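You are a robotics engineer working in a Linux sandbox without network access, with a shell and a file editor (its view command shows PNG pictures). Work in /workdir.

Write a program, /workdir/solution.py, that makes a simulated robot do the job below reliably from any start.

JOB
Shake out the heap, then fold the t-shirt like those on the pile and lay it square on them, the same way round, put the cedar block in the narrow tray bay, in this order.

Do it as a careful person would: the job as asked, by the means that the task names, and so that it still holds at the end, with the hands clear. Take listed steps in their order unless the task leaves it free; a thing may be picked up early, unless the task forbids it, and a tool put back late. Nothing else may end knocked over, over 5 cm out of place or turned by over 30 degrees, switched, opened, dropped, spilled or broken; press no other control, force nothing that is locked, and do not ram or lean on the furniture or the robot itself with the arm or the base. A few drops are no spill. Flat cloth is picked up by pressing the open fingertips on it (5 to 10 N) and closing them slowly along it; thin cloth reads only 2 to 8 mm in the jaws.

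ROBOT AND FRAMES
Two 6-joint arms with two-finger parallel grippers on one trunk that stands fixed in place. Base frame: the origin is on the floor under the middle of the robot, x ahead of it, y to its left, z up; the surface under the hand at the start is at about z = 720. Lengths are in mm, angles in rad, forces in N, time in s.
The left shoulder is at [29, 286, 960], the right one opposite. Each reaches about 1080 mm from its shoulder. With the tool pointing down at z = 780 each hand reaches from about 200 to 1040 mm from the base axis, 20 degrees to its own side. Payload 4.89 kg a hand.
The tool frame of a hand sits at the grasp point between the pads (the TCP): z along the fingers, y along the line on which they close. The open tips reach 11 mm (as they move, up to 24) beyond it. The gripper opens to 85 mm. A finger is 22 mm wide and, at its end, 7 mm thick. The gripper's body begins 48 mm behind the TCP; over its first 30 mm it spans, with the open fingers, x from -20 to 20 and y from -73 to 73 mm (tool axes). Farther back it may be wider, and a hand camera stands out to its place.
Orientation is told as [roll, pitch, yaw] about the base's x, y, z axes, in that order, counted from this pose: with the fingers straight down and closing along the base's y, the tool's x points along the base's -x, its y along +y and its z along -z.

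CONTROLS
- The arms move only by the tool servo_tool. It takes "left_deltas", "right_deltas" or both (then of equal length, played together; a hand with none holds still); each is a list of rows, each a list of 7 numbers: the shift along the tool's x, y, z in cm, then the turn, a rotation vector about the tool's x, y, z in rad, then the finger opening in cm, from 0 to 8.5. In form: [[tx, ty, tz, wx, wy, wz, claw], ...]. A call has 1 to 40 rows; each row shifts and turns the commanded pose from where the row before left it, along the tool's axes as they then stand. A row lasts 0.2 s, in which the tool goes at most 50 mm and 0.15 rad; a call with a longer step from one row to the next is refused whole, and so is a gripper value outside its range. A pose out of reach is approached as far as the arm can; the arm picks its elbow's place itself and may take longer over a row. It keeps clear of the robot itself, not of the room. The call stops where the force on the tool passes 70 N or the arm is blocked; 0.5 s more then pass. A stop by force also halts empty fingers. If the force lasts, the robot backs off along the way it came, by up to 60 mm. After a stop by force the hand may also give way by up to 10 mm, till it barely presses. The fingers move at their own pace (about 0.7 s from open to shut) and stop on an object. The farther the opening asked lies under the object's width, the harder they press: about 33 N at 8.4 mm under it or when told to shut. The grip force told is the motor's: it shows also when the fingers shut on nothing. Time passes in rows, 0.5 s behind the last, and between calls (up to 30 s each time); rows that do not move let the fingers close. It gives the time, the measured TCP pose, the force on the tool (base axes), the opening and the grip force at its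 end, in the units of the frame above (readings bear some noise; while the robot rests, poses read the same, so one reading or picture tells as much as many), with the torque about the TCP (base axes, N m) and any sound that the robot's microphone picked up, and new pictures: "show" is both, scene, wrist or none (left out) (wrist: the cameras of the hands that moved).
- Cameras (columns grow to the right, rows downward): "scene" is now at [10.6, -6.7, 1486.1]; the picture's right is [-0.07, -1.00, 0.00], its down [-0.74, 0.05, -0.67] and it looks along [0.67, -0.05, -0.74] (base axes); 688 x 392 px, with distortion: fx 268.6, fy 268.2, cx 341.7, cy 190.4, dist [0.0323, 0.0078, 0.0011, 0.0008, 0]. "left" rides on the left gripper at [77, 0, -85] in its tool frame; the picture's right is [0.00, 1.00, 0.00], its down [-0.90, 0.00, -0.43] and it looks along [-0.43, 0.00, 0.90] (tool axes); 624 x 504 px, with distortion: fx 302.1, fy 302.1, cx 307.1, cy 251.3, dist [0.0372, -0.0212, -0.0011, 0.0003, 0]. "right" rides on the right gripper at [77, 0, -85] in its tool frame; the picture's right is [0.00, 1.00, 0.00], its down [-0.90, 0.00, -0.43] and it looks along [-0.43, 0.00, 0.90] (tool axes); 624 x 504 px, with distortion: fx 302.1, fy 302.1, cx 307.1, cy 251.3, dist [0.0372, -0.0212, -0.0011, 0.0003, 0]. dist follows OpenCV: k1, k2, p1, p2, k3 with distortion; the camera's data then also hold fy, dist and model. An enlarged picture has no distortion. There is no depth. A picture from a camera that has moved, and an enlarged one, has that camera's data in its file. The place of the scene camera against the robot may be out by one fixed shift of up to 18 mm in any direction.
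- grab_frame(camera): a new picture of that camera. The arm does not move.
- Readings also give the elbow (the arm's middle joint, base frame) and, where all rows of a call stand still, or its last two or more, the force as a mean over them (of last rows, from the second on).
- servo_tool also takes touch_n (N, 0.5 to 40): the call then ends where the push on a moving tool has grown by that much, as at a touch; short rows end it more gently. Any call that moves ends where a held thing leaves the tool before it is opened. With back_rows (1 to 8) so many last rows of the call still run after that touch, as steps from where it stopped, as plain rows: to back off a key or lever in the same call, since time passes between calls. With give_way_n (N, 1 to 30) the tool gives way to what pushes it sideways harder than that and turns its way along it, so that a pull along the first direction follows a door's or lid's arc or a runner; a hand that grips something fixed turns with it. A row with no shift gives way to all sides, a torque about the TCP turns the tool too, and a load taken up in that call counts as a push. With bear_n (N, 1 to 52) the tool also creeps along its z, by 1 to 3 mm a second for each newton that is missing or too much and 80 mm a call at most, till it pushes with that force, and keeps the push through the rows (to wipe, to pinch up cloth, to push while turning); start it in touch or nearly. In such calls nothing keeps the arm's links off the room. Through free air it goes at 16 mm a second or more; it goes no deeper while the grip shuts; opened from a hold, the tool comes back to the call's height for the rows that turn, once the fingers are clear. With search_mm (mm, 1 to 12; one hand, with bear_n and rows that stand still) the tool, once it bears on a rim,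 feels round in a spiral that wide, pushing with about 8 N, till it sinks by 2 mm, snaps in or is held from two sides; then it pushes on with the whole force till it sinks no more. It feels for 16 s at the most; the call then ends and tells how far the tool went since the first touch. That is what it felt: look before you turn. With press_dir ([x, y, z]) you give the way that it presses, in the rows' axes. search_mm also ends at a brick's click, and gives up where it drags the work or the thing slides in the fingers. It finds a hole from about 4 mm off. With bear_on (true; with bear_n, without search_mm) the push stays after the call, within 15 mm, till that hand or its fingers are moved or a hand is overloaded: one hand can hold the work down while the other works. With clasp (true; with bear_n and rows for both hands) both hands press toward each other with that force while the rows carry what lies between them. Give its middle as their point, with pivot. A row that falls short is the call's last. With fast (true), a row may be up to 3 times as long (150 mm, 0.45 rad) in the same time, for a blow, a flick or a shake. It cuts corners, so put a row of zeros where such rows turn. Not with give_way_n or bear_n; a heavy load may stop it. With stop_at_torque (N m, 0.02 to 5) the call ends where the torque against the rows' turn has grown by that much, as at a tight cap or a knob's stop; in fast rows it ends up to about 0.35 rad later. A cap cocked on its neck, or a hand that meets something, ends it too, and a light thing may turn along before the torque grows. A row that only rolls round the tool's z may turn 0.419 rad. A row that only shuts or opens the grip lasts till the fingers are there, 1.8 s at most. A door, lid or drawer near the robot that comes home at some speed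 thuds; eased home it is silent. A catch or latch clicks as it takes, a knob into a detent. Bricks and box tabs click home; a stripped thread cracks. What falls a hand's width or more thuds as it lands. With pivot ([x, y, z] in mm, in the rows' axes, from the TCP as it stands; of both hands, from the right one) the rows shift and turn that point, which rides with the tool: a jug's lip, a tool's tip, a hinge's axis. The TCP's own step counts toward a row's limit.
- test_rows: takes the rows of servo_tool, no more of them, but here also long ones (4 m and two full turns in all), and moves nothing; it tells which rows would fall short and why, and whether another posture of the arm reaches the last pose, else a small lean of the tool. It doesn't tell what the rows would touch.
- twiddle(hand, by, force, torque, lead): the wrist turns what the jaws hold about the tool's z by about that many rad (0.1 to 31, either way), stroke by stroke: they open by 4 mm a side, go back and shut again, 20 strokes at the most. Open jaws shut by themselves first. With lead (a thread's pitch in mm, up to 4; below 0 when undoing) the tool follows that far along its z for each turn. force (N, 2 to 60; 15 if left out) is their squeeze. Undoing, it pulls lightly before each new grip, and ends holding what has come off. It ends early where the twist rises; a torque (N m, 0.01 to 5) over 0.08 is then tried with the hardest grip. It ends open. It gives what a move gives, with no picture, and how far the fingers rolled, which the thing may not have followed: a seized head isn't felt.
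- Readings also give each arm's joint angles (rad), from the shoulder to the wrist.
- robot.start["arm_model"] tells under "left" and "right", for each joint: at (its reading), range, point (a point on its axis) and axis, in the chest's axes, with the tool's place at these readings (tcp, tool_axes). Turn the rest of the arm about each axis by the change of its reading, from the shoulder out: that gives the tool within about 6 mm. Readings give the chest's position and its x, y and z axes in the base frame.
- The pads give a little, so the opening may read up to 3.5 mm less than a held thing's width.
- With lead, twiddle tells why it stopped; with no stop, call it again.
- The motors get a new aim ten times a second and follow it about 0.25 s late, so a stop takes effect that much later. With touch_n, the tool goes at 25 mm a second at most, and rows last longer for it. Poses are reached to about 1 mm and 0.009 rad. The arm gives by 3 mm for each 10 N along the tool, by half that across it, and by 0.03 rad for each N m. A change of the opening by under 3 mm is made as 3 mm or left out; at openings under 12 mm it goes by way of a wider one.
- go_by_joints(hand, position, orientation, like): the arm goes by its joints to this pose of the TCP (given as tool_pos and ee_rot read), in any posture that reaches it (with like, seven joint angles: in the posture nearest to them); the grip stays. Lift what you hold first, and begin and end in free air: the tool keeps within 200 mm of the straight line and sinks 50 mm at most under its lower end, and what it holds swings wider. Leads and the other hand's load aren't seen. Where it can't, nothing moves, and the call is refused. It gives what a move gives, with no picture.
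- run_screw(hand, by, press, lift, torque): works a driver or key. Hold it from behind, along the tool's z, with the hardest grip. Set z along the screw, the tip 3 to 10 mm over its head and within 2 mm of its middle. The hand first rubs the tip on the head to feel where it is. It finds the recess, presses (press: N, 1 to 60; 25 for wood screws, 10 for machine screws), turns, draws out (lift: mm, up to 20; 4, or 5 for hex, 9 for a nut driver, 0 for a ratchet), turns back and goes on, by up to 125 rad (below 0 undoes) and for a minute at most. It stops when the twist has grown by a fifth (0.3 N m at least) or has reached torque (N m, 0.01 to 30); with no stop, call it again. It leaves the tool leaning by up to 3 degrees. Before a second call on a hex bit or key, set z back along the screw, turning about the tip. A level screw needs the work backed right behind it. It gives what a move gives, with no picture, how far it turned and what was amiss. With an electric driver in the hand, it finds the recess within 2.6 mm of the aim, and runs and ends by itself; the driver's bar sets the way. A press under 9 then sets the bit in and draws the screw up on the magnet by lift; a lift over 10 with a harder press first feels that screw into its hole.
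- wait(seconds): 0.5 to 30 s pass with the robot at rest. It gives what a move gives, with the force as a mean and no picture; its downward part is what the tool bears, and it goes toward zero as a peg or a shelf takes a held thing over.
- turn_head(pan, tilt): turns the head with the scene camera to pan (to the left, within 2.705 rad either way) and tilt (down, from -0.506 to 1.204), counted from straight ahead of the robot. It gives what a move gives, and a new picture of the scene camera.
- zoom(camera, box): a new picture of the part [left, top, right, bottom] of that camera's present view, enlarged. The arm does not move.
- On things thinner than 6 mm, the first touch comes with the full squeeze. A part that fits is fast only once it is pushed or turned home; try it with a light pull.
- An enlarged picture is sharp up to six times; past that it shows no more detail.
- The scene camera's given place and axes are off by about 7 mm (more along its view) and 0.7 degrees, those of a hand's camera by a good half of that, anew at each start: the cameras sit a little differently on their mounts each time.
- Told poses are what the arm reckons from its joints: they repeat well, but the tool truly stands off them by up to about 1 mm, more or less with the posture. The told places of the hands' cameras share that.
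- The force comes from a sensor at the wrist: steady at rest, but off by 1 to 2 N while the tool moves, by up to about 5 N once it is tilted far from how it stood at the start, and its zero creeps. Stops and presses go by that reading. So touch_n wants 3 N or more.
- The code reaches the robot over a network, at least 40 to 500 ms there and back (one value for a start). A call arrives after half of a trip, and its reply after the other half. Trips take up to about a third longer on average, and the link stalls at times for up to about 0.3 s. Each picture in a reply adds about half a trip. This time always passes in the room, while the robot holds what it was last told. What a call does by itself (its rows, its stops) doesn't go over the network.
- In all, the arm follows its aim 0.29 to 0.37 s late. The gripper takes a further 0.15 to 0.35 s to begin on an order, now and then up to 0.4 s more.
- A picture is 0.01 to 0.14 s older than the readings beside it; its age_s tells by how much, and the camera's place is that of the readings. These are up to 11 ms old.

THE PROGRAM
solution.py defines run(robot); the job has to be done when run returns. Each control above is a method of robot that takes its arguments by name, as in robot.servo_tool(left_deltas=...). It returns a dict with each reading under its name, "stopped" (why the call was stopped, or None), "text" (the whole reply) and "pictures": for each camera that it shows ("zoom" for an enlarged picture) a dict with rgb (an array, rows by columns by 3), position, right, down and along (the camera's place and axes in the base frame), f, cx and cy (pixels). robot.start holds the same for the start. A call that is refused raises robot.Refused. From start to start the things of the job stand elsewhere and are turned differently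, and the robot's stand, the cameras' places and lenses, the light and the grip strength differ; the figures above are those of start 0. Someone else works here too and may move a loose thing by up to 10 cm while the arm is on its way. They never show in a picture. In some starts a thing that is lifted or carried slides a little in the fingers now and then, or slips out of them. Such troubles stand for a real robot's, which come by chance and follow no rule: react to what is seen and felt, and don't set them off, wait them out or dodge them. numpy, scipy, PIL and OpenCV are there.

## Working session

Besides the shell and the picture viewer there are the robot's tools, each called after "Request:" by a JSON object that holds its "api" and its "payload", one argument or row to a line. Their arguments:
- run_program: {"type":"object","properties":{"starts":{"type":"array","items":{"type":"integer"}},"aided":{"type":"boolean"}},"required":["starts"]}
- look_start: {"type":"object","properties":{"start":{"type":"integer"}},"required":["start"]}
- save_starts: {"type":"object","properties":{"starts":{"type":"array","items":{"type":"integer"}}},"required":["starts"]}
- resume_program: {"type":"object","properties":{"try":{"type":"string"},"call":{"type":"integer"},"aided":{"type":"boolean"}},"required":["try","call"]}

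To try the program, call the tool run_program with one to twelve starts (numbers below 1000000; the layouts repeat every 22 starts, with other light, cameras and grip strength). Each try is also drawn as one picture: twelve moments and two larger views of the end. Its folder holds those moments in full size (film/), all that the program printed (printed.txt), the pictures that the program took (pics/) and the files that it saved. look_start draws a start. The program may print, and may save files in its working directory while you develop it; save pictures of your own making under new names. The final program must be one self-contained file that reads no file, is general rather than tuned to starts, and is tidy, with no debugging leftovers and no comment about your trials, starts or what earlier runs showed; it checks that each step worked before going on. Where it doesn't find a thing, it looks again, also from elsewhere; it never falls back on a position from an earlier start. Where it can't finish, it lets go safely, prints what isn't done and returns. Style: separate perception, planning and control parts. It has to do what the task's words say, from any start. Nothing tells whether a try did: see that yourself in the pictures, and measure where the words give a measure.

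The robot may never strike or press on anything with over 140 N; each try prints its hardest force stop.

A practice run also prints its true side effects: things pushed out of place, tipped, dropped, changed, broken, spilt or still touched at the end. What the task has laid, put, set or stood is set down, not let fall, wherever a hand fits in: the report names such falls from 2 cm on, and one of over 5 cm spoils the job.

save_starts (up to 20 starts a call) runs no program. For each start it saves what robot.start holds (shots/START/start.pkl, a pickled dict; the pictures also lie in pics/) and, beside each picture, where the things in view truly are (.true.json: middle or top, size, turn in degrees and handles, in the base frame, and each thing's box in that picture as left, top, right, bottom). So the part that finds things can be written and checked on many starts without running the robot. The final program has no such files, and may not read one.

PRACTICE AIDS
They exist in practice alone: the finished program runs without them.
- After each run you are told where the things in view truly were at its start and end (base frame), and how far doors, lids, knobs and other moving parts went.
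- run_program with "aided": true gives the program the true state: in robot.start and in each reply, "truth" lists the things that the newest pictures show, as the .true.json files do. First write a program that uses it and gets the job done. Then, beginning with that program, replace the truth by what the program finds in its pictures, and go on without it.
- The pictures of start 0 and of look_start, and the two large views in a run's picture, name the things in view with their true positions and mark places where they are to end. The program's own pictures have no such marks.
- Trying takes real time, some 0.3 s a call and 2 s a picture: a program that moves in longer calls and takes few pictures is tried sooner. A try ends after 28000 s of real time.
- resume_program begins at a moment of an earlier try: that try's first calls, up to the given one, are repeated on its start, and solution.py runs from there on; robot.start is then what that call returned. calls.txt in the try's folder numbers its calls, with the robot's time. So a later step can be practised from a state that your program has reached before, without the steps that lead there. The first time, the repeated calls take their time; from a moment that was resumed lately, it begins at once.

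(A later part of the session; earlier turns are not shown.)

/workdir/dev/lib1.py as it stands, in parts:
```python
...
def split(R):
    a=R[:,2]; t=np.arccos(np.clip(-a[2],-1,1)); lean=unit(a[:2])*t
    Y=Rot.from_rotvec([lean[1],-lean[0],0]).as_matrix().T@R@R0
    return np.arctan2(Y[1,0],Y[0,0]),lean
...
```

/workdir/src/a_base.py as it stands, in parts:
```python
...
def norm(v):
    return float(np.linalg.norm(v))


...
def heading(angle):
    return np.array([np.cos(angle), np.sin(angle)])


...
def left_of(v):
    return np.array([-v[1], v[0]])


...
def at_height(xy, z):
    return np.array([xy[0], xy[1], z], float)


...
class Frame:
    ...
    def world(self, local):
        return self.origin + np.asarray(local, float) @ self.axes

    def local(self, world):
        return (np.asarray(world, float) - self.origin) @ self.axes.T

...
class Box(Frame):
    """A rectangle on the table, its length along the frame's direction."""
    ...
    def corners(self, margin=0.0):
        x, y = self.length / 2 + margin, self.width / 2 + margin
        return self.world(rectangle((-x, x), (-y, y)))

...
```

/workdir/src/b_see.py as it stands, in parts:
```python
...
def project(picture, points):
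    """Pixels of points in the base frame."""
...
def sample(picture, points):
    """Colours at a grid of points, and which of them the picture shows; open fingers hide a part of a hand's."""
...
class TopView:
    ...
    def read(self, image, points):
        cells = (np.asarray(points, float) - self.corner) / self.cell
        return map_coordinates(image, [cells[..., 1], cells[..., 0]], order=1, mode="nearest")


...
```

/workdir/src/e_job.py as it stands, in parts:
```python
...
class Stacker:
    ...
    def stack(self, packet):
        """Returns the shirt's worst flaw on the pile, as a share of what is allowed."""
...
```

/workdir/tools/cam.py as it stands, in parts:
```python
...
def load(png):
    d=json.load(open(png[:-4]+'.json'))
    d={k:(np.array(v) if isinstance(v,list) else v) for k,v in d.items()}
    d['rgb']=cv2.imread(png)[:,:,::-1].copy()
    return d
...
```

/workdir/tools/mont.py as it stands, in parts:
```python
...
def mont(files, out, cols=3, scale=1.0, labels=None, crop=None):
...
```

Request:
{"api": "run_program", "payload": {
  "starts": [38,39,44,46,48,50,53,54,55,57,62,64]
}}

```text
start 38: the program ran to its end; ended at 814 s after 362 calls; force stops 0; side effects: none; picture: runs/020_start38/film.png
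truly, at the start (base frame, mm): pink t-shirt middle [725.0, 97.0, 755.0], its own corners (two of the hem, then the upper outer ends) [[720.0, 16.0, 722.0], [702.0, 92.0, 721.0], [823.0, 114.0, 721.0], [652.0, 36.0, 723.0]], the middle of its top edge [778.0, 188.0, 721.0], 17% lying open; cedar block middle [600.0, 364.0, 731.0], turned -89.0 degrees; narrow tray bay top [617.0, -360.0, 724.0], turned -86.0 degrees; folded pink t-shirt middle [785.0, -345.0, 755.0], turned -86.0 degrees; white clothes tray middle [760.0, -350.0, 728.0], turned -86.0 degrees
truly, at the end (base frame, mm): pink t-shirt middle [786.0, -351.0, 781.0], its own corners (two of the hem, then the upper outer ends) [[864.0, -269.0, 771.0], [872.0, -413.0, 767.0], [856.0, -374.0, 793.0], [805.0, -364.0, 779.0]], the middle of its top edge [907.0, -326.0, 761.0], 29% lying open; cedar block middle [620.0, -360.0, 735.0], turned -86.0 degrees; narrow tray bay top [618.0, -360.0, 724.0], turned -86.0 degrees; folded pink t-shirt middle [786.0, -345.0, 755.0], turned -85.0 degrees; white clothes tray middle [761.0, -350.0, 728.0], turned -86.0 degrees
the block is tried again after: the fingers met something on the way down to the block

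start 39: the program ran to its end; ended at 378 s after 161 calls; force stops 0; side effects: none; picture: runs/020_start39/film.png
truly, at the start (base frame, mm): pink t-shirt middle [793.0, -157.0, 755.0], its own corners (two of the hem, then the upper outer ends) [[712.0, -152.0, 722.0], [788.0, -134.0, 721.0], [809.0, -256.0, 721.0], [733.0, -84.0, 723.0]], the middle of its top edge [885.0, -209.0, 722.0], 17% lying open; cedar block middle [501.0, 318.0, 731.0], turned -75.0 degrees; narrow tray bay top [497.0, -442.0, 724.0], turned -91.0 degrees; folded pink t-shirt middle [666.0, -440.0, 755.0], turned -90.0 degrees; folded black t-shirt middle [672.0, -444.0, 734.0], turned -91.0 degrees; white clothes tray middle [641.0, -443.0, 728.0], turned -91.0 degrees
truly, at the end (base frame, mm): pink t-shirt middle [667.0, -438.0, 780.0], its own corners (two of the hem, then the upper outer ends) [[742.0, -357.0, 767.0], [744.0, -502.0, 769.0], [689.0, -532.0, 781.0], [714.0, -451.0, 782.0]], the middle of its top edge [793.0, -435.0, 757.0], 28% lying open; cedar block middle [503.0, -440.0, 735.0], turned -90.0 degrees; narrow tray bay top [498.0, -440.0, 724.0], turned -90.0 degrees; folded pink t-shirt middle [667.0, -437.0, 755.0], turned -90.0 degrees; white clothes tray middle [642.0, -441.0, 728.0], turned -90.0 degrees; folded black t-shirt middle [673.0, -442.0, 734.0], turned -91.0 degrees

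start 44: the program ran to its end; ended at 374 s after 163 calls; force stops 0; side effects: none; picture: runs/020_start44/film.png
truly, at the start (base frame, mm): pink t-shirt middle [695.0, 29.0, 755.0], its own corners (two of the hem, then the upper outer ends) [[700.0, 110.0, 722.0], [718.0, 34.0, 721.0], [597.0, 12.0, 721.0], [768.0, 90.0, 723.0]], the middle of its top edge [642.0, -62.0, 721.0], 17% lying open; cedar block middle [540.0, 277.0, 731.0], turned -103.0 degrees; narrow tray bay top [566.0, -317.0, 724.0], turned -112.0 degrees; folded pink t-shirt middle [724.0, -376.0, 755.0], turned -111.0 degrees; white clothes tray middle [699.0, -370.0, 728.0], turned -112.0 degrees; folded black t-shirt middle [729.0, -382.0, 734.0], turned -112.0 degrees
truly, at the end (base frame, mm): pink t-shirt middle [719.0, -374.0, 781.0], its own corners (two of the hem, then the upper outer ends) [[826.0, -354.0, 768.0], [780.0, -449.0, 772.0], [696.0, -440.0, 781.0], [717.0, -375.0, 775.0]], the middle of its top edge [833.0, -428.0, 765.0], 27% lying open; cedar block middle [565.0, -316.0, 735.0], turned -113.0 degrees; narrow tray bay top [565.0, -317.0, 724.0], turned -113.0 degrees; folded pink t-shirt middle [722.0, -378.0, 755.0], turned -112.0 degrees; white clothes tray middle [698.0, -372.0, 728.0], turned -113.0 degrees; folded black t-shirt middle [727.0, -383.0, 734.0], turned -113.0 degrees

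start 46: the program ran to its end; ended at 795 s after 379 calls; force stops 0; side effects: none; picture: runs/020_start46/film.png
truly, at the start (base frame, mm): pink t-shirt middle [775.0, 147.0, 755.0], its own corners (two of the hem, then the upper outer ends) [[770.0, 66.0, 722.0], [752.0, 142.0, 721.0], [873.0, 164.0, 721.0], [702.0, 86.0, 723.0]], the middle of its top edge [828.0, 238.0, 721.0], 17% lying open; cedar block middle [645.0, 402.0, 731.0], turned -89.0 degrees; narrow tray bay top [649.0, -405.0, 724.0], turned -91.0 degrees; folded pink t-shirt middle [818.0, -404.0, 755.0], turned -90.0 degrees; white clothes tray middle [793.0, -407.0, 728.0], turned -91.0 degrees; folded black t-shirt middle [824.0, -408.0, 734.0], turned -92.0 degrees
truly, at the end (base frame, mm): pink t-shirt middle [816.0, -400.0, 782.0], its own corners (two of the hem, then the upper outer ends) [[902.0, -354.0, 767.0], [884.0, -441.0, 785.0], [877.0, -418.0, 790.0], [841.0, -382.0, 770.0]], the middle of its top edge [942.0, -395.0, 759.0], 28% lying open; cedar block middle [651.0, -403.0, 735.0], turned -92.0 degrees; narrow tray bay top [649.0, -404.0, 724.0], turned -92.0 degrees
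the block is tried again after: stopped in row 7 (left hand): the held thing left the tool; the commanded pose is now the measured one
the block is tried again after: stopped in row 15 (right hand): the held thing left the tool; the commanded pose is now the measured one
the block is tried again after: the fingers did not close on the block's ends

start 48: the program ran to its end; ended at 324 s after 146 calls; force stops 0; side effects: none; picture: runs/020_start48/film.png
truly, at the start (base frame, mm): pink t-shirt middle [656.0, 15.0, 755.0], its own corners (two of the hem, then the upper outer ends) [[710.0, -45.0, 722.0], [644.0, -4.0, 721.0], [714.0, 97.0, 721.0], [648.0, -79.0, 723.0]], the middle of its top edge [629.0, 117.0, 721.0], 17% lying open; cedar block middle [392.0, 63.0, 731.0], turned -57.0 degrees; narrow tray bay top [934.0, -423.0, 724.0], turned -56.0 degrees
truly, at the end (base frame, mm): pink t-shirt middle [1062.0, -332.0, 780.0], its own corners (two of the hem, then the upper outer ends) [[1089.0, -218.0, 767.0], [1155.0, -311.0, 780.0], [1128.0, -353.0, 784.0], [1049.0, -300.0, 770.0]], the middle of its top edge [1170.0, -260.0, 768.0], 29% lying open; cedar block middle [935.0, -421.0, 735.0], turned -56.0 degrees; narrow tray bay top [935.0, -423.0, 724.0], turned -56.0 degrees

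start 50: the program ran to its end; ended at 353 s after 147 calls; force stops 0; side effects: none; picture: runs/020_start50/film.png
truly, at the start (base frame, mm): pink t-shirt middle [683.0, 88.0, 755.0], its own corners (two of the hem, then the upper outer ends) [[629.0, 148.0, 722.0], [696.0, 107.0, 721.0], [625.0, 6.0, 721.0], [692.0, 182.0, 723.0]], the middle of its top edge [710.0, -14.0, 721.0], 17% lying open; cedar block middle [422.0, 153.0, 731.0], turned -31.0 degrees; narrow tray bay top [905.0, -363.0, 724.0], turned -40.0 degrees; folded pink t-shirt middle [1011.0, -232.0, 755.0], turned -40.0 degrees; white clothes tray middle [997.0, -254.0, 728.0], turned -40.0 degrees; folded black t-shirt middle [1018.0, -224.0, 734.0], turned -41.0 degrees
truly, at the end (base frame, mm): pink t-shirt middle [1000.0, -244.0, 780.0], its own corners (two of the hem, then the upper outer ends) [[1029.0, -131.0, 772.0], [1093.0, -230.0, 792.0], [1054.0, -291.0, 776.0], [1008.0, -209.0, 771.0]], the middle of its top edge [1067.0, -140.0, 767.0], 27% lying open; cedar block middle [909.0, -359.0, 735.0], turned -39.0 degrees; narrow tray bay top [907.0, -362.0, 724.0], turned -39.0 degrees

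start 53: the program ran to its end; ended at 333 s after 160 calls; force stops 0; side effects: none; picture: runs/020_start53/film.png
truly, at the start (base frame, mm): pink t-shirt middle [725.0, 97.0, 755.0], its own corners (two of the hem, then the upper outer ends) [[720.0, 16.0, 722.0], [702.0, 92.0, 721.0], [823.0, 114.0, 721.0], [652.0, 36.0, 723.0]], the middle of its top edge [778.0, 188.0, 721.0], 17% lying open; cedar block middle [584.0, 314.0, 731.0], turned -57.0 degrees; narrow tray bay top [608.0, -334.0, 724.0], turned -89.0 degrees; folded pink t-shirt middle [776.0, -329.0, 755.0], turned -89.0 degrees; white clothes tray middle [751.0, -332.0, 728.0], turned -89.0 degrees; folded black t-shirt middle [784.0, -332.0, 734.0], turned -90.0 degrees
truly, at the end (base frame, mm): pink t-shirt middle [770.0, -331.0, 782.0], its own corners (two of the hem, then the upper outer ends) [[854.0, -247.0, 767.0], [854.0, -402.0, 770.0], [810.0, -386.0, 791.0], [781.0, -285.0, 786.0]], the middle of its top edge [895.0, -329.0, 769.0], 27% lying open; cedar block middle [613.0, -334.0, 735.0], turned -88.0 degrees; narrow tray bay top [610.0, -334.0, 724.0], turned -89.0 degrees; folded pink t-shirt middle [779.0, -327.0, 755.0], turned -88.0 degrees; white clothes tray middle [754.0, -331.0, 728.0], turned -89.0 degrees; folded black t-shirt middle [787.0, -330.0, 734.0], turned -89.0 degrees

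start 54: the program ran to its end; ended at 354 s after 158 calls; force stops 0; side effects: none; picture: runs/020_start54/film.png
truly, at the start (base frame, mm): pink t-shirt middle [725.0, 97.0, 755.0], its own corners (two of the hem, then the upper outer ends) [[720.0, 16.0, 722.0], [702.0, 92.0, 721.0], [823.0, 114.0, 721.0], [652.0, 36.0, 723.0]], the middle of its top edge [778.0, 188.0, 721.0], 17% lying open; cedar block middle [579.0, 345.0, 731.0], turned -55.0 degrees; narrow tray bay top [604.0, -338.0, 724.0], turned -95.0 degrees; folded pink t-shirt middle [772.0, -350.0, 755.0], turned -95.0 degrees; white clothes tray middle [747.0, -351.0, 728.0], turned -95.0 degrees
truly, at the end (base frame, mm): pink t-shirt middle [767.0, -351.0, 782.0], its own corners (two of the hem, then the upper outer ends) [[852.0, -279.0, 771.0], [834.0, -434.0, 769.0], [799.0, -415.0, 790.0], [773.0, -320.0, 774.0]], the middle of its top edge [889.0, -358.0, 767.0], 27% lying open; cedar block middle [605.0, -341.0, 735.0], turned -95.0 degrees; narrow tray bay top [606.0, -340.0, 724.0], turned -95.0 degrees; folded pink t-shirt middle [774.0, -352.0, 755.0], turned -95.0 degrees; white clothes tray middle [749.0, -353.0, 728.0], turned -95.0 degrees; folded black t-shirt middle [780.0, -360.0, 734.0], turned -96.0 degrees

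start 55: the program ran to its end; ended at 325 s after 149 calls; force stops 0; side effects: none; picture: runs/020_start55/film.png
truly, at the start (base frame, mm): pink t-shirt middle [656.0, 15.0, 755.0], its own corners (two of the hem, then the upper outer ends) [[710.0, -45.0, 722.0], [644.0, -4.0, 721.0], [714.0, 97.0, 721.0], [648.0, -79.0, 723.0]], the middle of its top edge [629.0, 117.0, 721.0], 17% lying open; cedar block middle [401.0, 81.0, 731.0], turned -53.0 degrees; narrow tray bay top [886.0, -391.0, 724.0], turned -40.0 degrees
truly, at the end (base frame, mm): pink t-shirt middle [992.0, -271.0, 780.0], its own corners (two of the hem, then the upper outer ends) [[988.0, -154.0, 791.0], [1103.0, -238.0, 769.0], [975.0, -229.0, 779.0], [1013.0, -276.0, 772.0]], the middle of its top edge [1063.0, -173.0, 767.0], 27% lying open; cedar block middle [894.0, -391.0, 735.0], turned -40.0 degrees; narrow tray bay top [891.0, -395.0, 724.0], turned -40.0 degrees

start 57: the program ran to its end; ended at 524 s after 229 calls; force stops 0; side effects: none; picture: runs/020_start57/film.png
truly, at the start (base frame, mm): pink t-shirt middle [683.0, 17.0, 755.0], its own corners (two of the hem, then the upper outer ends) [[629.0, 77.0, 722.0], [696.0, 36.0, 721.0], [625.0, -64.0, 721.0], [692.0, 111.0, 723.0]], the middle of its top edge [710.0, -85.0, 721.0], 17% lying open; cedar block middle [441.0, 79.0, 731.0], turned -33.0 degrees; narrow tray bay top [904.0, -387.0, 724.0], turned -59.0 degrees
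truly, at the end (base frame, mm): pink t-shirt middle [1047.0, -309.0, 781.0], its own corners (two of the hem, then the upper outer ends) [[1090.0, -190.0, 767.0], [1150.0, -330.0, 777.0], [1092.0, -304.0, 781.0], [1095.0, -283.0, 787.0]], the middle of its top edge [1157.0, -261.0, 767.0], 26% lying open; cedar block middle [913.0, -390.0, 735.0], turned -59.0 degrees; narrow tray bay top [910.0, -393.0, 724.0], turned -59.0 degrees

start 62: the program ran to its end; ended at 678 s after 309 calls; force stops 0; side effects: none; picture: runs/020_start62/film.png
truly, at the start (base frame, mm): pink t-shirt middle [795.0, 129.0, 755.0], its own corners (two of the hem, then the upper outer ends) [[800.0, 210.0, 722.0], [818.0, 134.0, 721.0], [697.0, 112.0, 721.0], [868.0, 190.0, 723.0]], the middle of its top edge [742.0, 38.0, 721.0], 17% lying open; cedar block middle [622.0, 400.0, 731.0], turned -106.0 degrees; narrow tray bay top [638.0, -345.0, 724.0], turned -76.0 degrees; folded pink t-shirt middle [801.0, -300.0, 755.0], turned -75.0 degrees; white clothes tray middle [778.0, -310.0, 728.0], turned -76.0 degrees
truly, at the end (base frame, mm): pink t-shirt middle [800.0, -306.0, 781.0], its own corners (two of the hem, then the upper outer ends) [[890.0, -235.0, 775.0], [893.0, -346.0, 769.0], [842.0, -354.0, 782.0], [824.0, -251.0, 774.0]], the middle of its top edge [918.0, -274.0, 766.0], 27% lying open; cedar block middle [639.0, -344.0, 735.0], turned -76.0 degrees; narrow tray bay top [640.0, -345.0, 724.0], turned -76.0 degrees; folded pink t-shirt middle [803.0, -300.0, 755.0], turned -75.0 degrees; white clothes tray middle [779.0, -309.0, 728.0], turned -76.0 degrees
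spreading goes on after: what was held slipped out of the fingers

start 64: the program ran to its end; ended at 469 s after 199 calls; force stops 0; side effects: none; picture: runs/020_start64/film.png
truly, at the start (base frame, mm): pink t-shirt middle [842.0, -203.0, 755.0], its own corners (two of the hem, then the upper outer ends) [[761.0, -197.0, 722.0], [838.0, -180.0, 721.0], [856.0, -302.0, 721.0], [783.0, -129.0, 723.0]], the middle of its top edge [933.0, -258.0, 722.0], 17% lying open; cedar block middle [521.0, 281.0, 731.0], turned -106.0 degrees; narrow tray bay top [529.0, -479.0, 724.0], turned -100.0 degrees; folded pink t-shirt middle [696.0, -505.0, 755.0], turned -100.0 degrees; white clothes tray middle [670.0, -504.0, 728.0], turned -100.0 degrees; folded black t-shirt middle [701.0, -518.0, 734.0], turned -101.0 degrees
truly, at the end (base frame, mm): pink t-shirt middle [685.0, -508.0, 783.0], its own corners (two of the hem, then the upper outer ends) [[808.0, -460.0, 769.0], [755.0, -565.0, 778.0], [675.0, -536.0, 773.0], [733.0, -519.0, 801.0]], the middle of its top edge [801.0, -515.0, 767.0], 25% lying open; cedar block middle [530.0, -478.0, 735.0], turned -101.0 degrees; narrow tray bay top [529.0, -478.0, 724.0], turned -101.0 degrees; folded pink t-shirt middle [696.0, -506.0, 755.0], turned -100.0 degrees; white clothes tray middle [670.0, -505.0, 728.0], turned -101.0 degrees; folded black t-shirt middle [701.0, -519.0, 734.0], turned -101.0 degrees
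```

```bash
cd /workdir && cp solution.py dev/solution_020.py && ls runs/020_start38 runs/020_start38/film && ls runs/020_start38/pics | tail -30 && cat dev/tops.py && tail -5 runs/020_start38/calls.txt | cut -c1-300
```

```text
runs/020_start38:
calls.txt
film
film.png
pics
printed.txt
solution.py

runs/020_start38/film:
00_0s.png
01_33s.png
02_72s.png
03_100s.png
04_144s.png
05_203s.png
06_284s.png
07_405s.png
08_560s.png
09_605s.png
10_710s.png
11_814s.png
334_right.json
334_right.png
344_left.json
344_left.png
345_right.json
345_right.png
347_right.json
347_right.png
357_right.json
357_right.png
366_right.json
366_right.png
376_right.json
376_right.png
378_left.json
378_left.png
380_left.json
380_left.png
386_right.json
386_right.png
388_left.json
388_left.png
390_left.json
390_left.png
400_right.json
400_right.png
402_right.json
402_right.png
411_right.json
411_right.png
exec(open('dev/ld.py').read())
ims=[];labs=[]
for a in sys.argv[2:]:
    d,k=a.split(':'); r=look(glob.glob(f'runs/{d.replace("_","_start")}/'+(f'stack{int(k[1:]):02d}.pkl' if k[0]=='s' else f'top{int(k):02d}.pkl'))[0]); pile=Box(**r['pile']); T=r['truth']
    g=np.arange(-190,190,1.0); U,V=np.meshgrid(-g,-g,indexing='ij'); W=pile.world(np.dstack([U,V]))
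    im=sample(r['pics'][0],np.dstack([W,np.full(U.shape,780.)]))[0][:,:,::-1].copy()
    def px(p): l=pile.local(np.array(p)[...,:2]); return np.round(np.stack([190-l[...,1],190-l[...,0]],-1)).astype(np.int32)
    cv2.polylines(im,[px(replace(pile,length=244,width=215).corners())],True,(0,255,255),1)
    t=T.get('pink t-shirt')
    if t:
        cv2.polylines(im,[px(t['corners'])],True,(0,255,0),1)
        for q in t['own_corners']: cv2.circle(im,tuple(px(q).tolist()),3,(255,0,0),-1)
        print(a,'centre',pile.local(t['centre'][:2]).round(),'corners',pile.local(np.array(t['corners'])[:,:2]).round().tolist(),{k:v for k,v in t.items() if k not in('centre','corners','own_corners','name','box')})
    ims.append(im); labs.append(a)
mont(ims,'v/l.png',int(sys.argv[1]),1.0,labs)
358 809.0 s servo_tool
359 810.1 s servo_tool
360 811.6 s servo_tool
361 811.7 s grab_frame
362 814.2 s servo_tool
```

View /workdir/runs/020_start46/film.png

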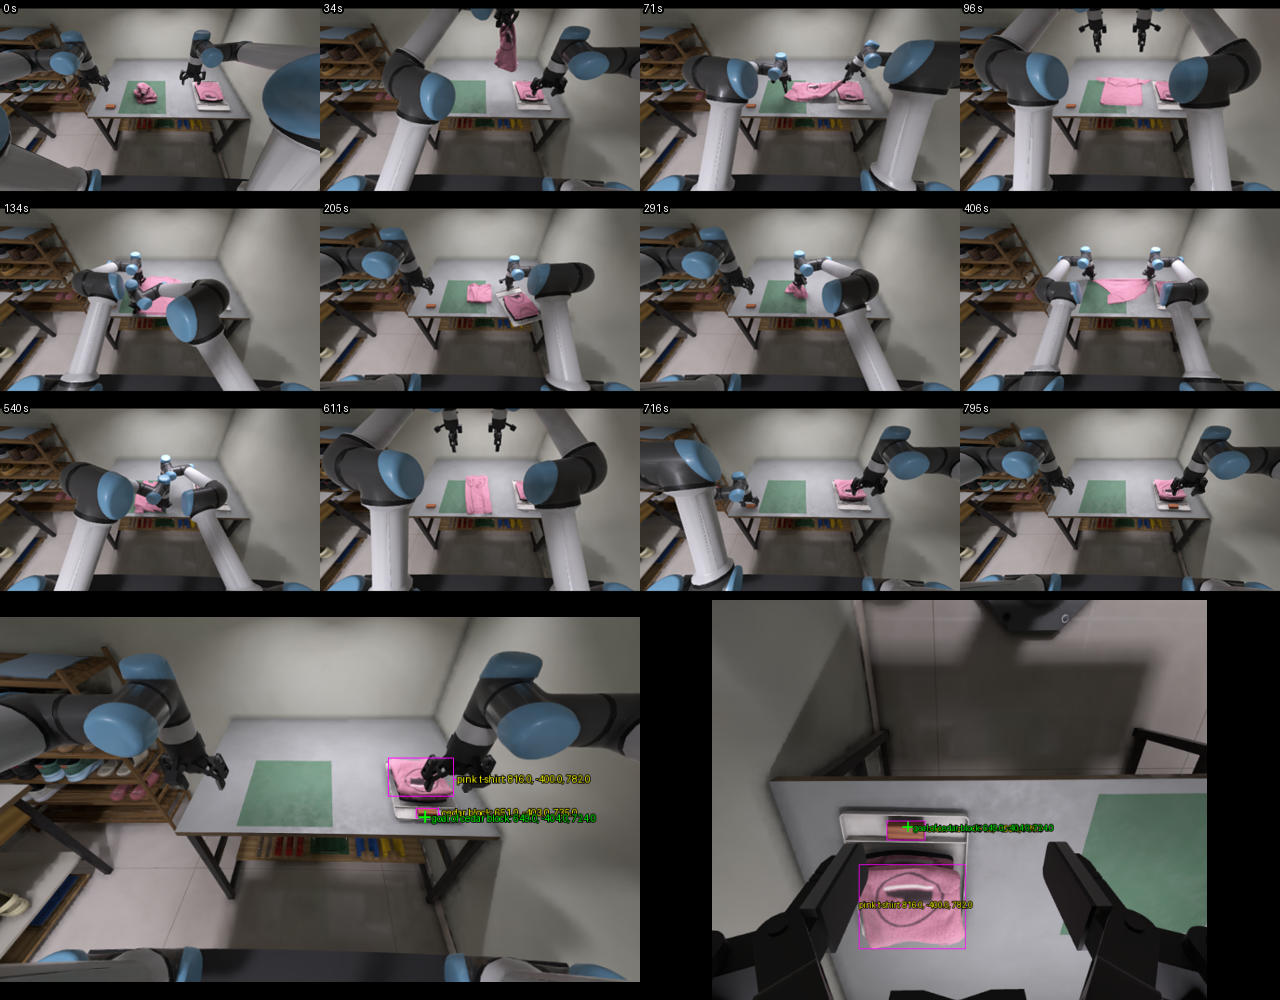

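```bash
cd /workdir && cat dev/ld.py | head -40; cat runs/020_start38/pics/411_right.json; cat > dev/ends.py <<'EOF'
# usage: ends.py RUN cols start:bayx,bayy,turn ...   last overhead picture of the pile, with the true pile outline
exec(open('dev/ld.py').read())
import json
from PIL import Image
ims=[];labs=[]
for a in sys.argv[3:]:
    s,k=a.split(':'); bx,by,t=map(float,k.split(',')); ang=np.radians(t+90)
    pile=Box(np.array([bx,by])+168*heading(ang)+4*left_of(heading(ang)),ang,244,215)
    best=None
    for j in sorted(glob.glob(f'runs/{sys.argv[1]}_start{s}/pics/*_right.json')):
        c=json.load(open(j)); p={k:(np.array(v) if isinstance(v,list) else v) for k,v in c.items()}
        p['rgb']=np.array(Image.open(j[:-4]+'png').convert('RGB'))
        for k2,k1 in (('f','fx'),): p.setdefault(k2,p.get(k1))
        if p['position'][2]>1100 and norm(p['position'][:2]-pile.origin)<260:
            u=project(p,at_height(pile.origin,780))
            if abs(u[0]-307)<70 and u[1]<260: best=p;name=j
    g=np.arange(-190,190,1.0); U,V=np.meshgrid(-g,-g,indexing='ij'); W=pile.world(np.dstack([U,V]))
    im=sample(best,np.dstack([W,np.full(U.shape,775.)]))[0][:,:,::-1].copy().astype(np.uint8)
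    def px(p): l=pile.local(np.array(p)[...,:2]); return np.round(np.stack([190-l[...,1],190-l[...,0]],-1)).astype(np.int32)
    cv2.polylines(im,[px(pile.corners())],True,(0,255,255),1)
    ims.append(im); labs.append(s+' '+name.split('/')[-1][:3])
mont(ims,'v/l.png',int(sys.argv[2]),1.0,labs)
EOF
python3 dev/ends.py 020 4 38:618,-360,-86 39:498,-440,-90 44:565,-317,-113 46:649,-404,-92 48:935,-423,-56 50:907,-362,-39 53:610,-334,-89 54:606,-340,-95 55:891,-395,-40 57:910,-393,-59 62:640,-345,-76 64:529,-478,-101
```

```text
import sys,pickle,json,time,glob,os
exec(''.join(open(f'/workdir/src/{n}.py').read() for n in('a_base','b_see','c_plan','d_ctrl','e_job')))
sys.path.insert(0,'/workdir/tools'); from mont import mont
def pic(f,hand=None):
    d=json.load(open(f[:-4]+'.json')); d['rgb']=cv2.imread(f)[:,:,::-1].copy()
    for h in HANDS:
        if h in os.path.basename(f): d['hand']=h
    for k in('position','right','down','along'): d[k]=np.array(d[k],float)
    return d
def truth(s):
    return {t['name']:t for c in('scene','left','right') for t in json.load(open(f'/workdir/shots/{s%22}/pics/000_{c}.true.json'))['things']}
def look(f):
    r=pickle.load(open(f,'rb'))
    for p in r['pics']: p['rgb']=cv2.imdecode(p['rgb'],1)[:,:,::-1].copy()
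    r['table']=Box(**r['table']); r['tray']=Box(**r['tray'])
    r['view']=TopView(r['pics'],r['centre'],r['reach'])
    return r
def ortho(view,z=TABLE_Z+3,k=None):
    acc=np.zeros(view.grid.shape[:2]+(3,));n=np.zeros(view.grid.shape[:2])
    for i,p in enumerate(view.pictures):
        if k is not None and i!=k: continue
        c,f=view.layer(p,z); acc+=c*f[...,None]; n+=f
    return (acc/np.maximum(n,1)[...,None]).astype(np.uint8)[:,:,::-1].copy()
def poly(im,view,pts,col,closed=True):
    cv2.polylines(im,[np.round((np.asarray(pts)-view.corner)/view.cell*16).astype(np.int32)],closed,col,1,cv2.LINE_AA,4)
def upright(im): return np.ascontiguousarray(im.transpose(1,0,2)[::-1,::-1])
{"position": [552.9, -366.4, 1049.3], "right": [-0.1042, 0.9946, -0.002], "down": [0.8964, 0.0948, 0.4329], "along": [0.4308, 0.0434, -0.9014], "f": 302.1, "cx": 307.1, "cy": 251.3, "fy": 302.1, "dist": [0.0372, -0.0212, -0.0011, 0.0003, 0], "model": "radial", "age_s": 0.021}
```

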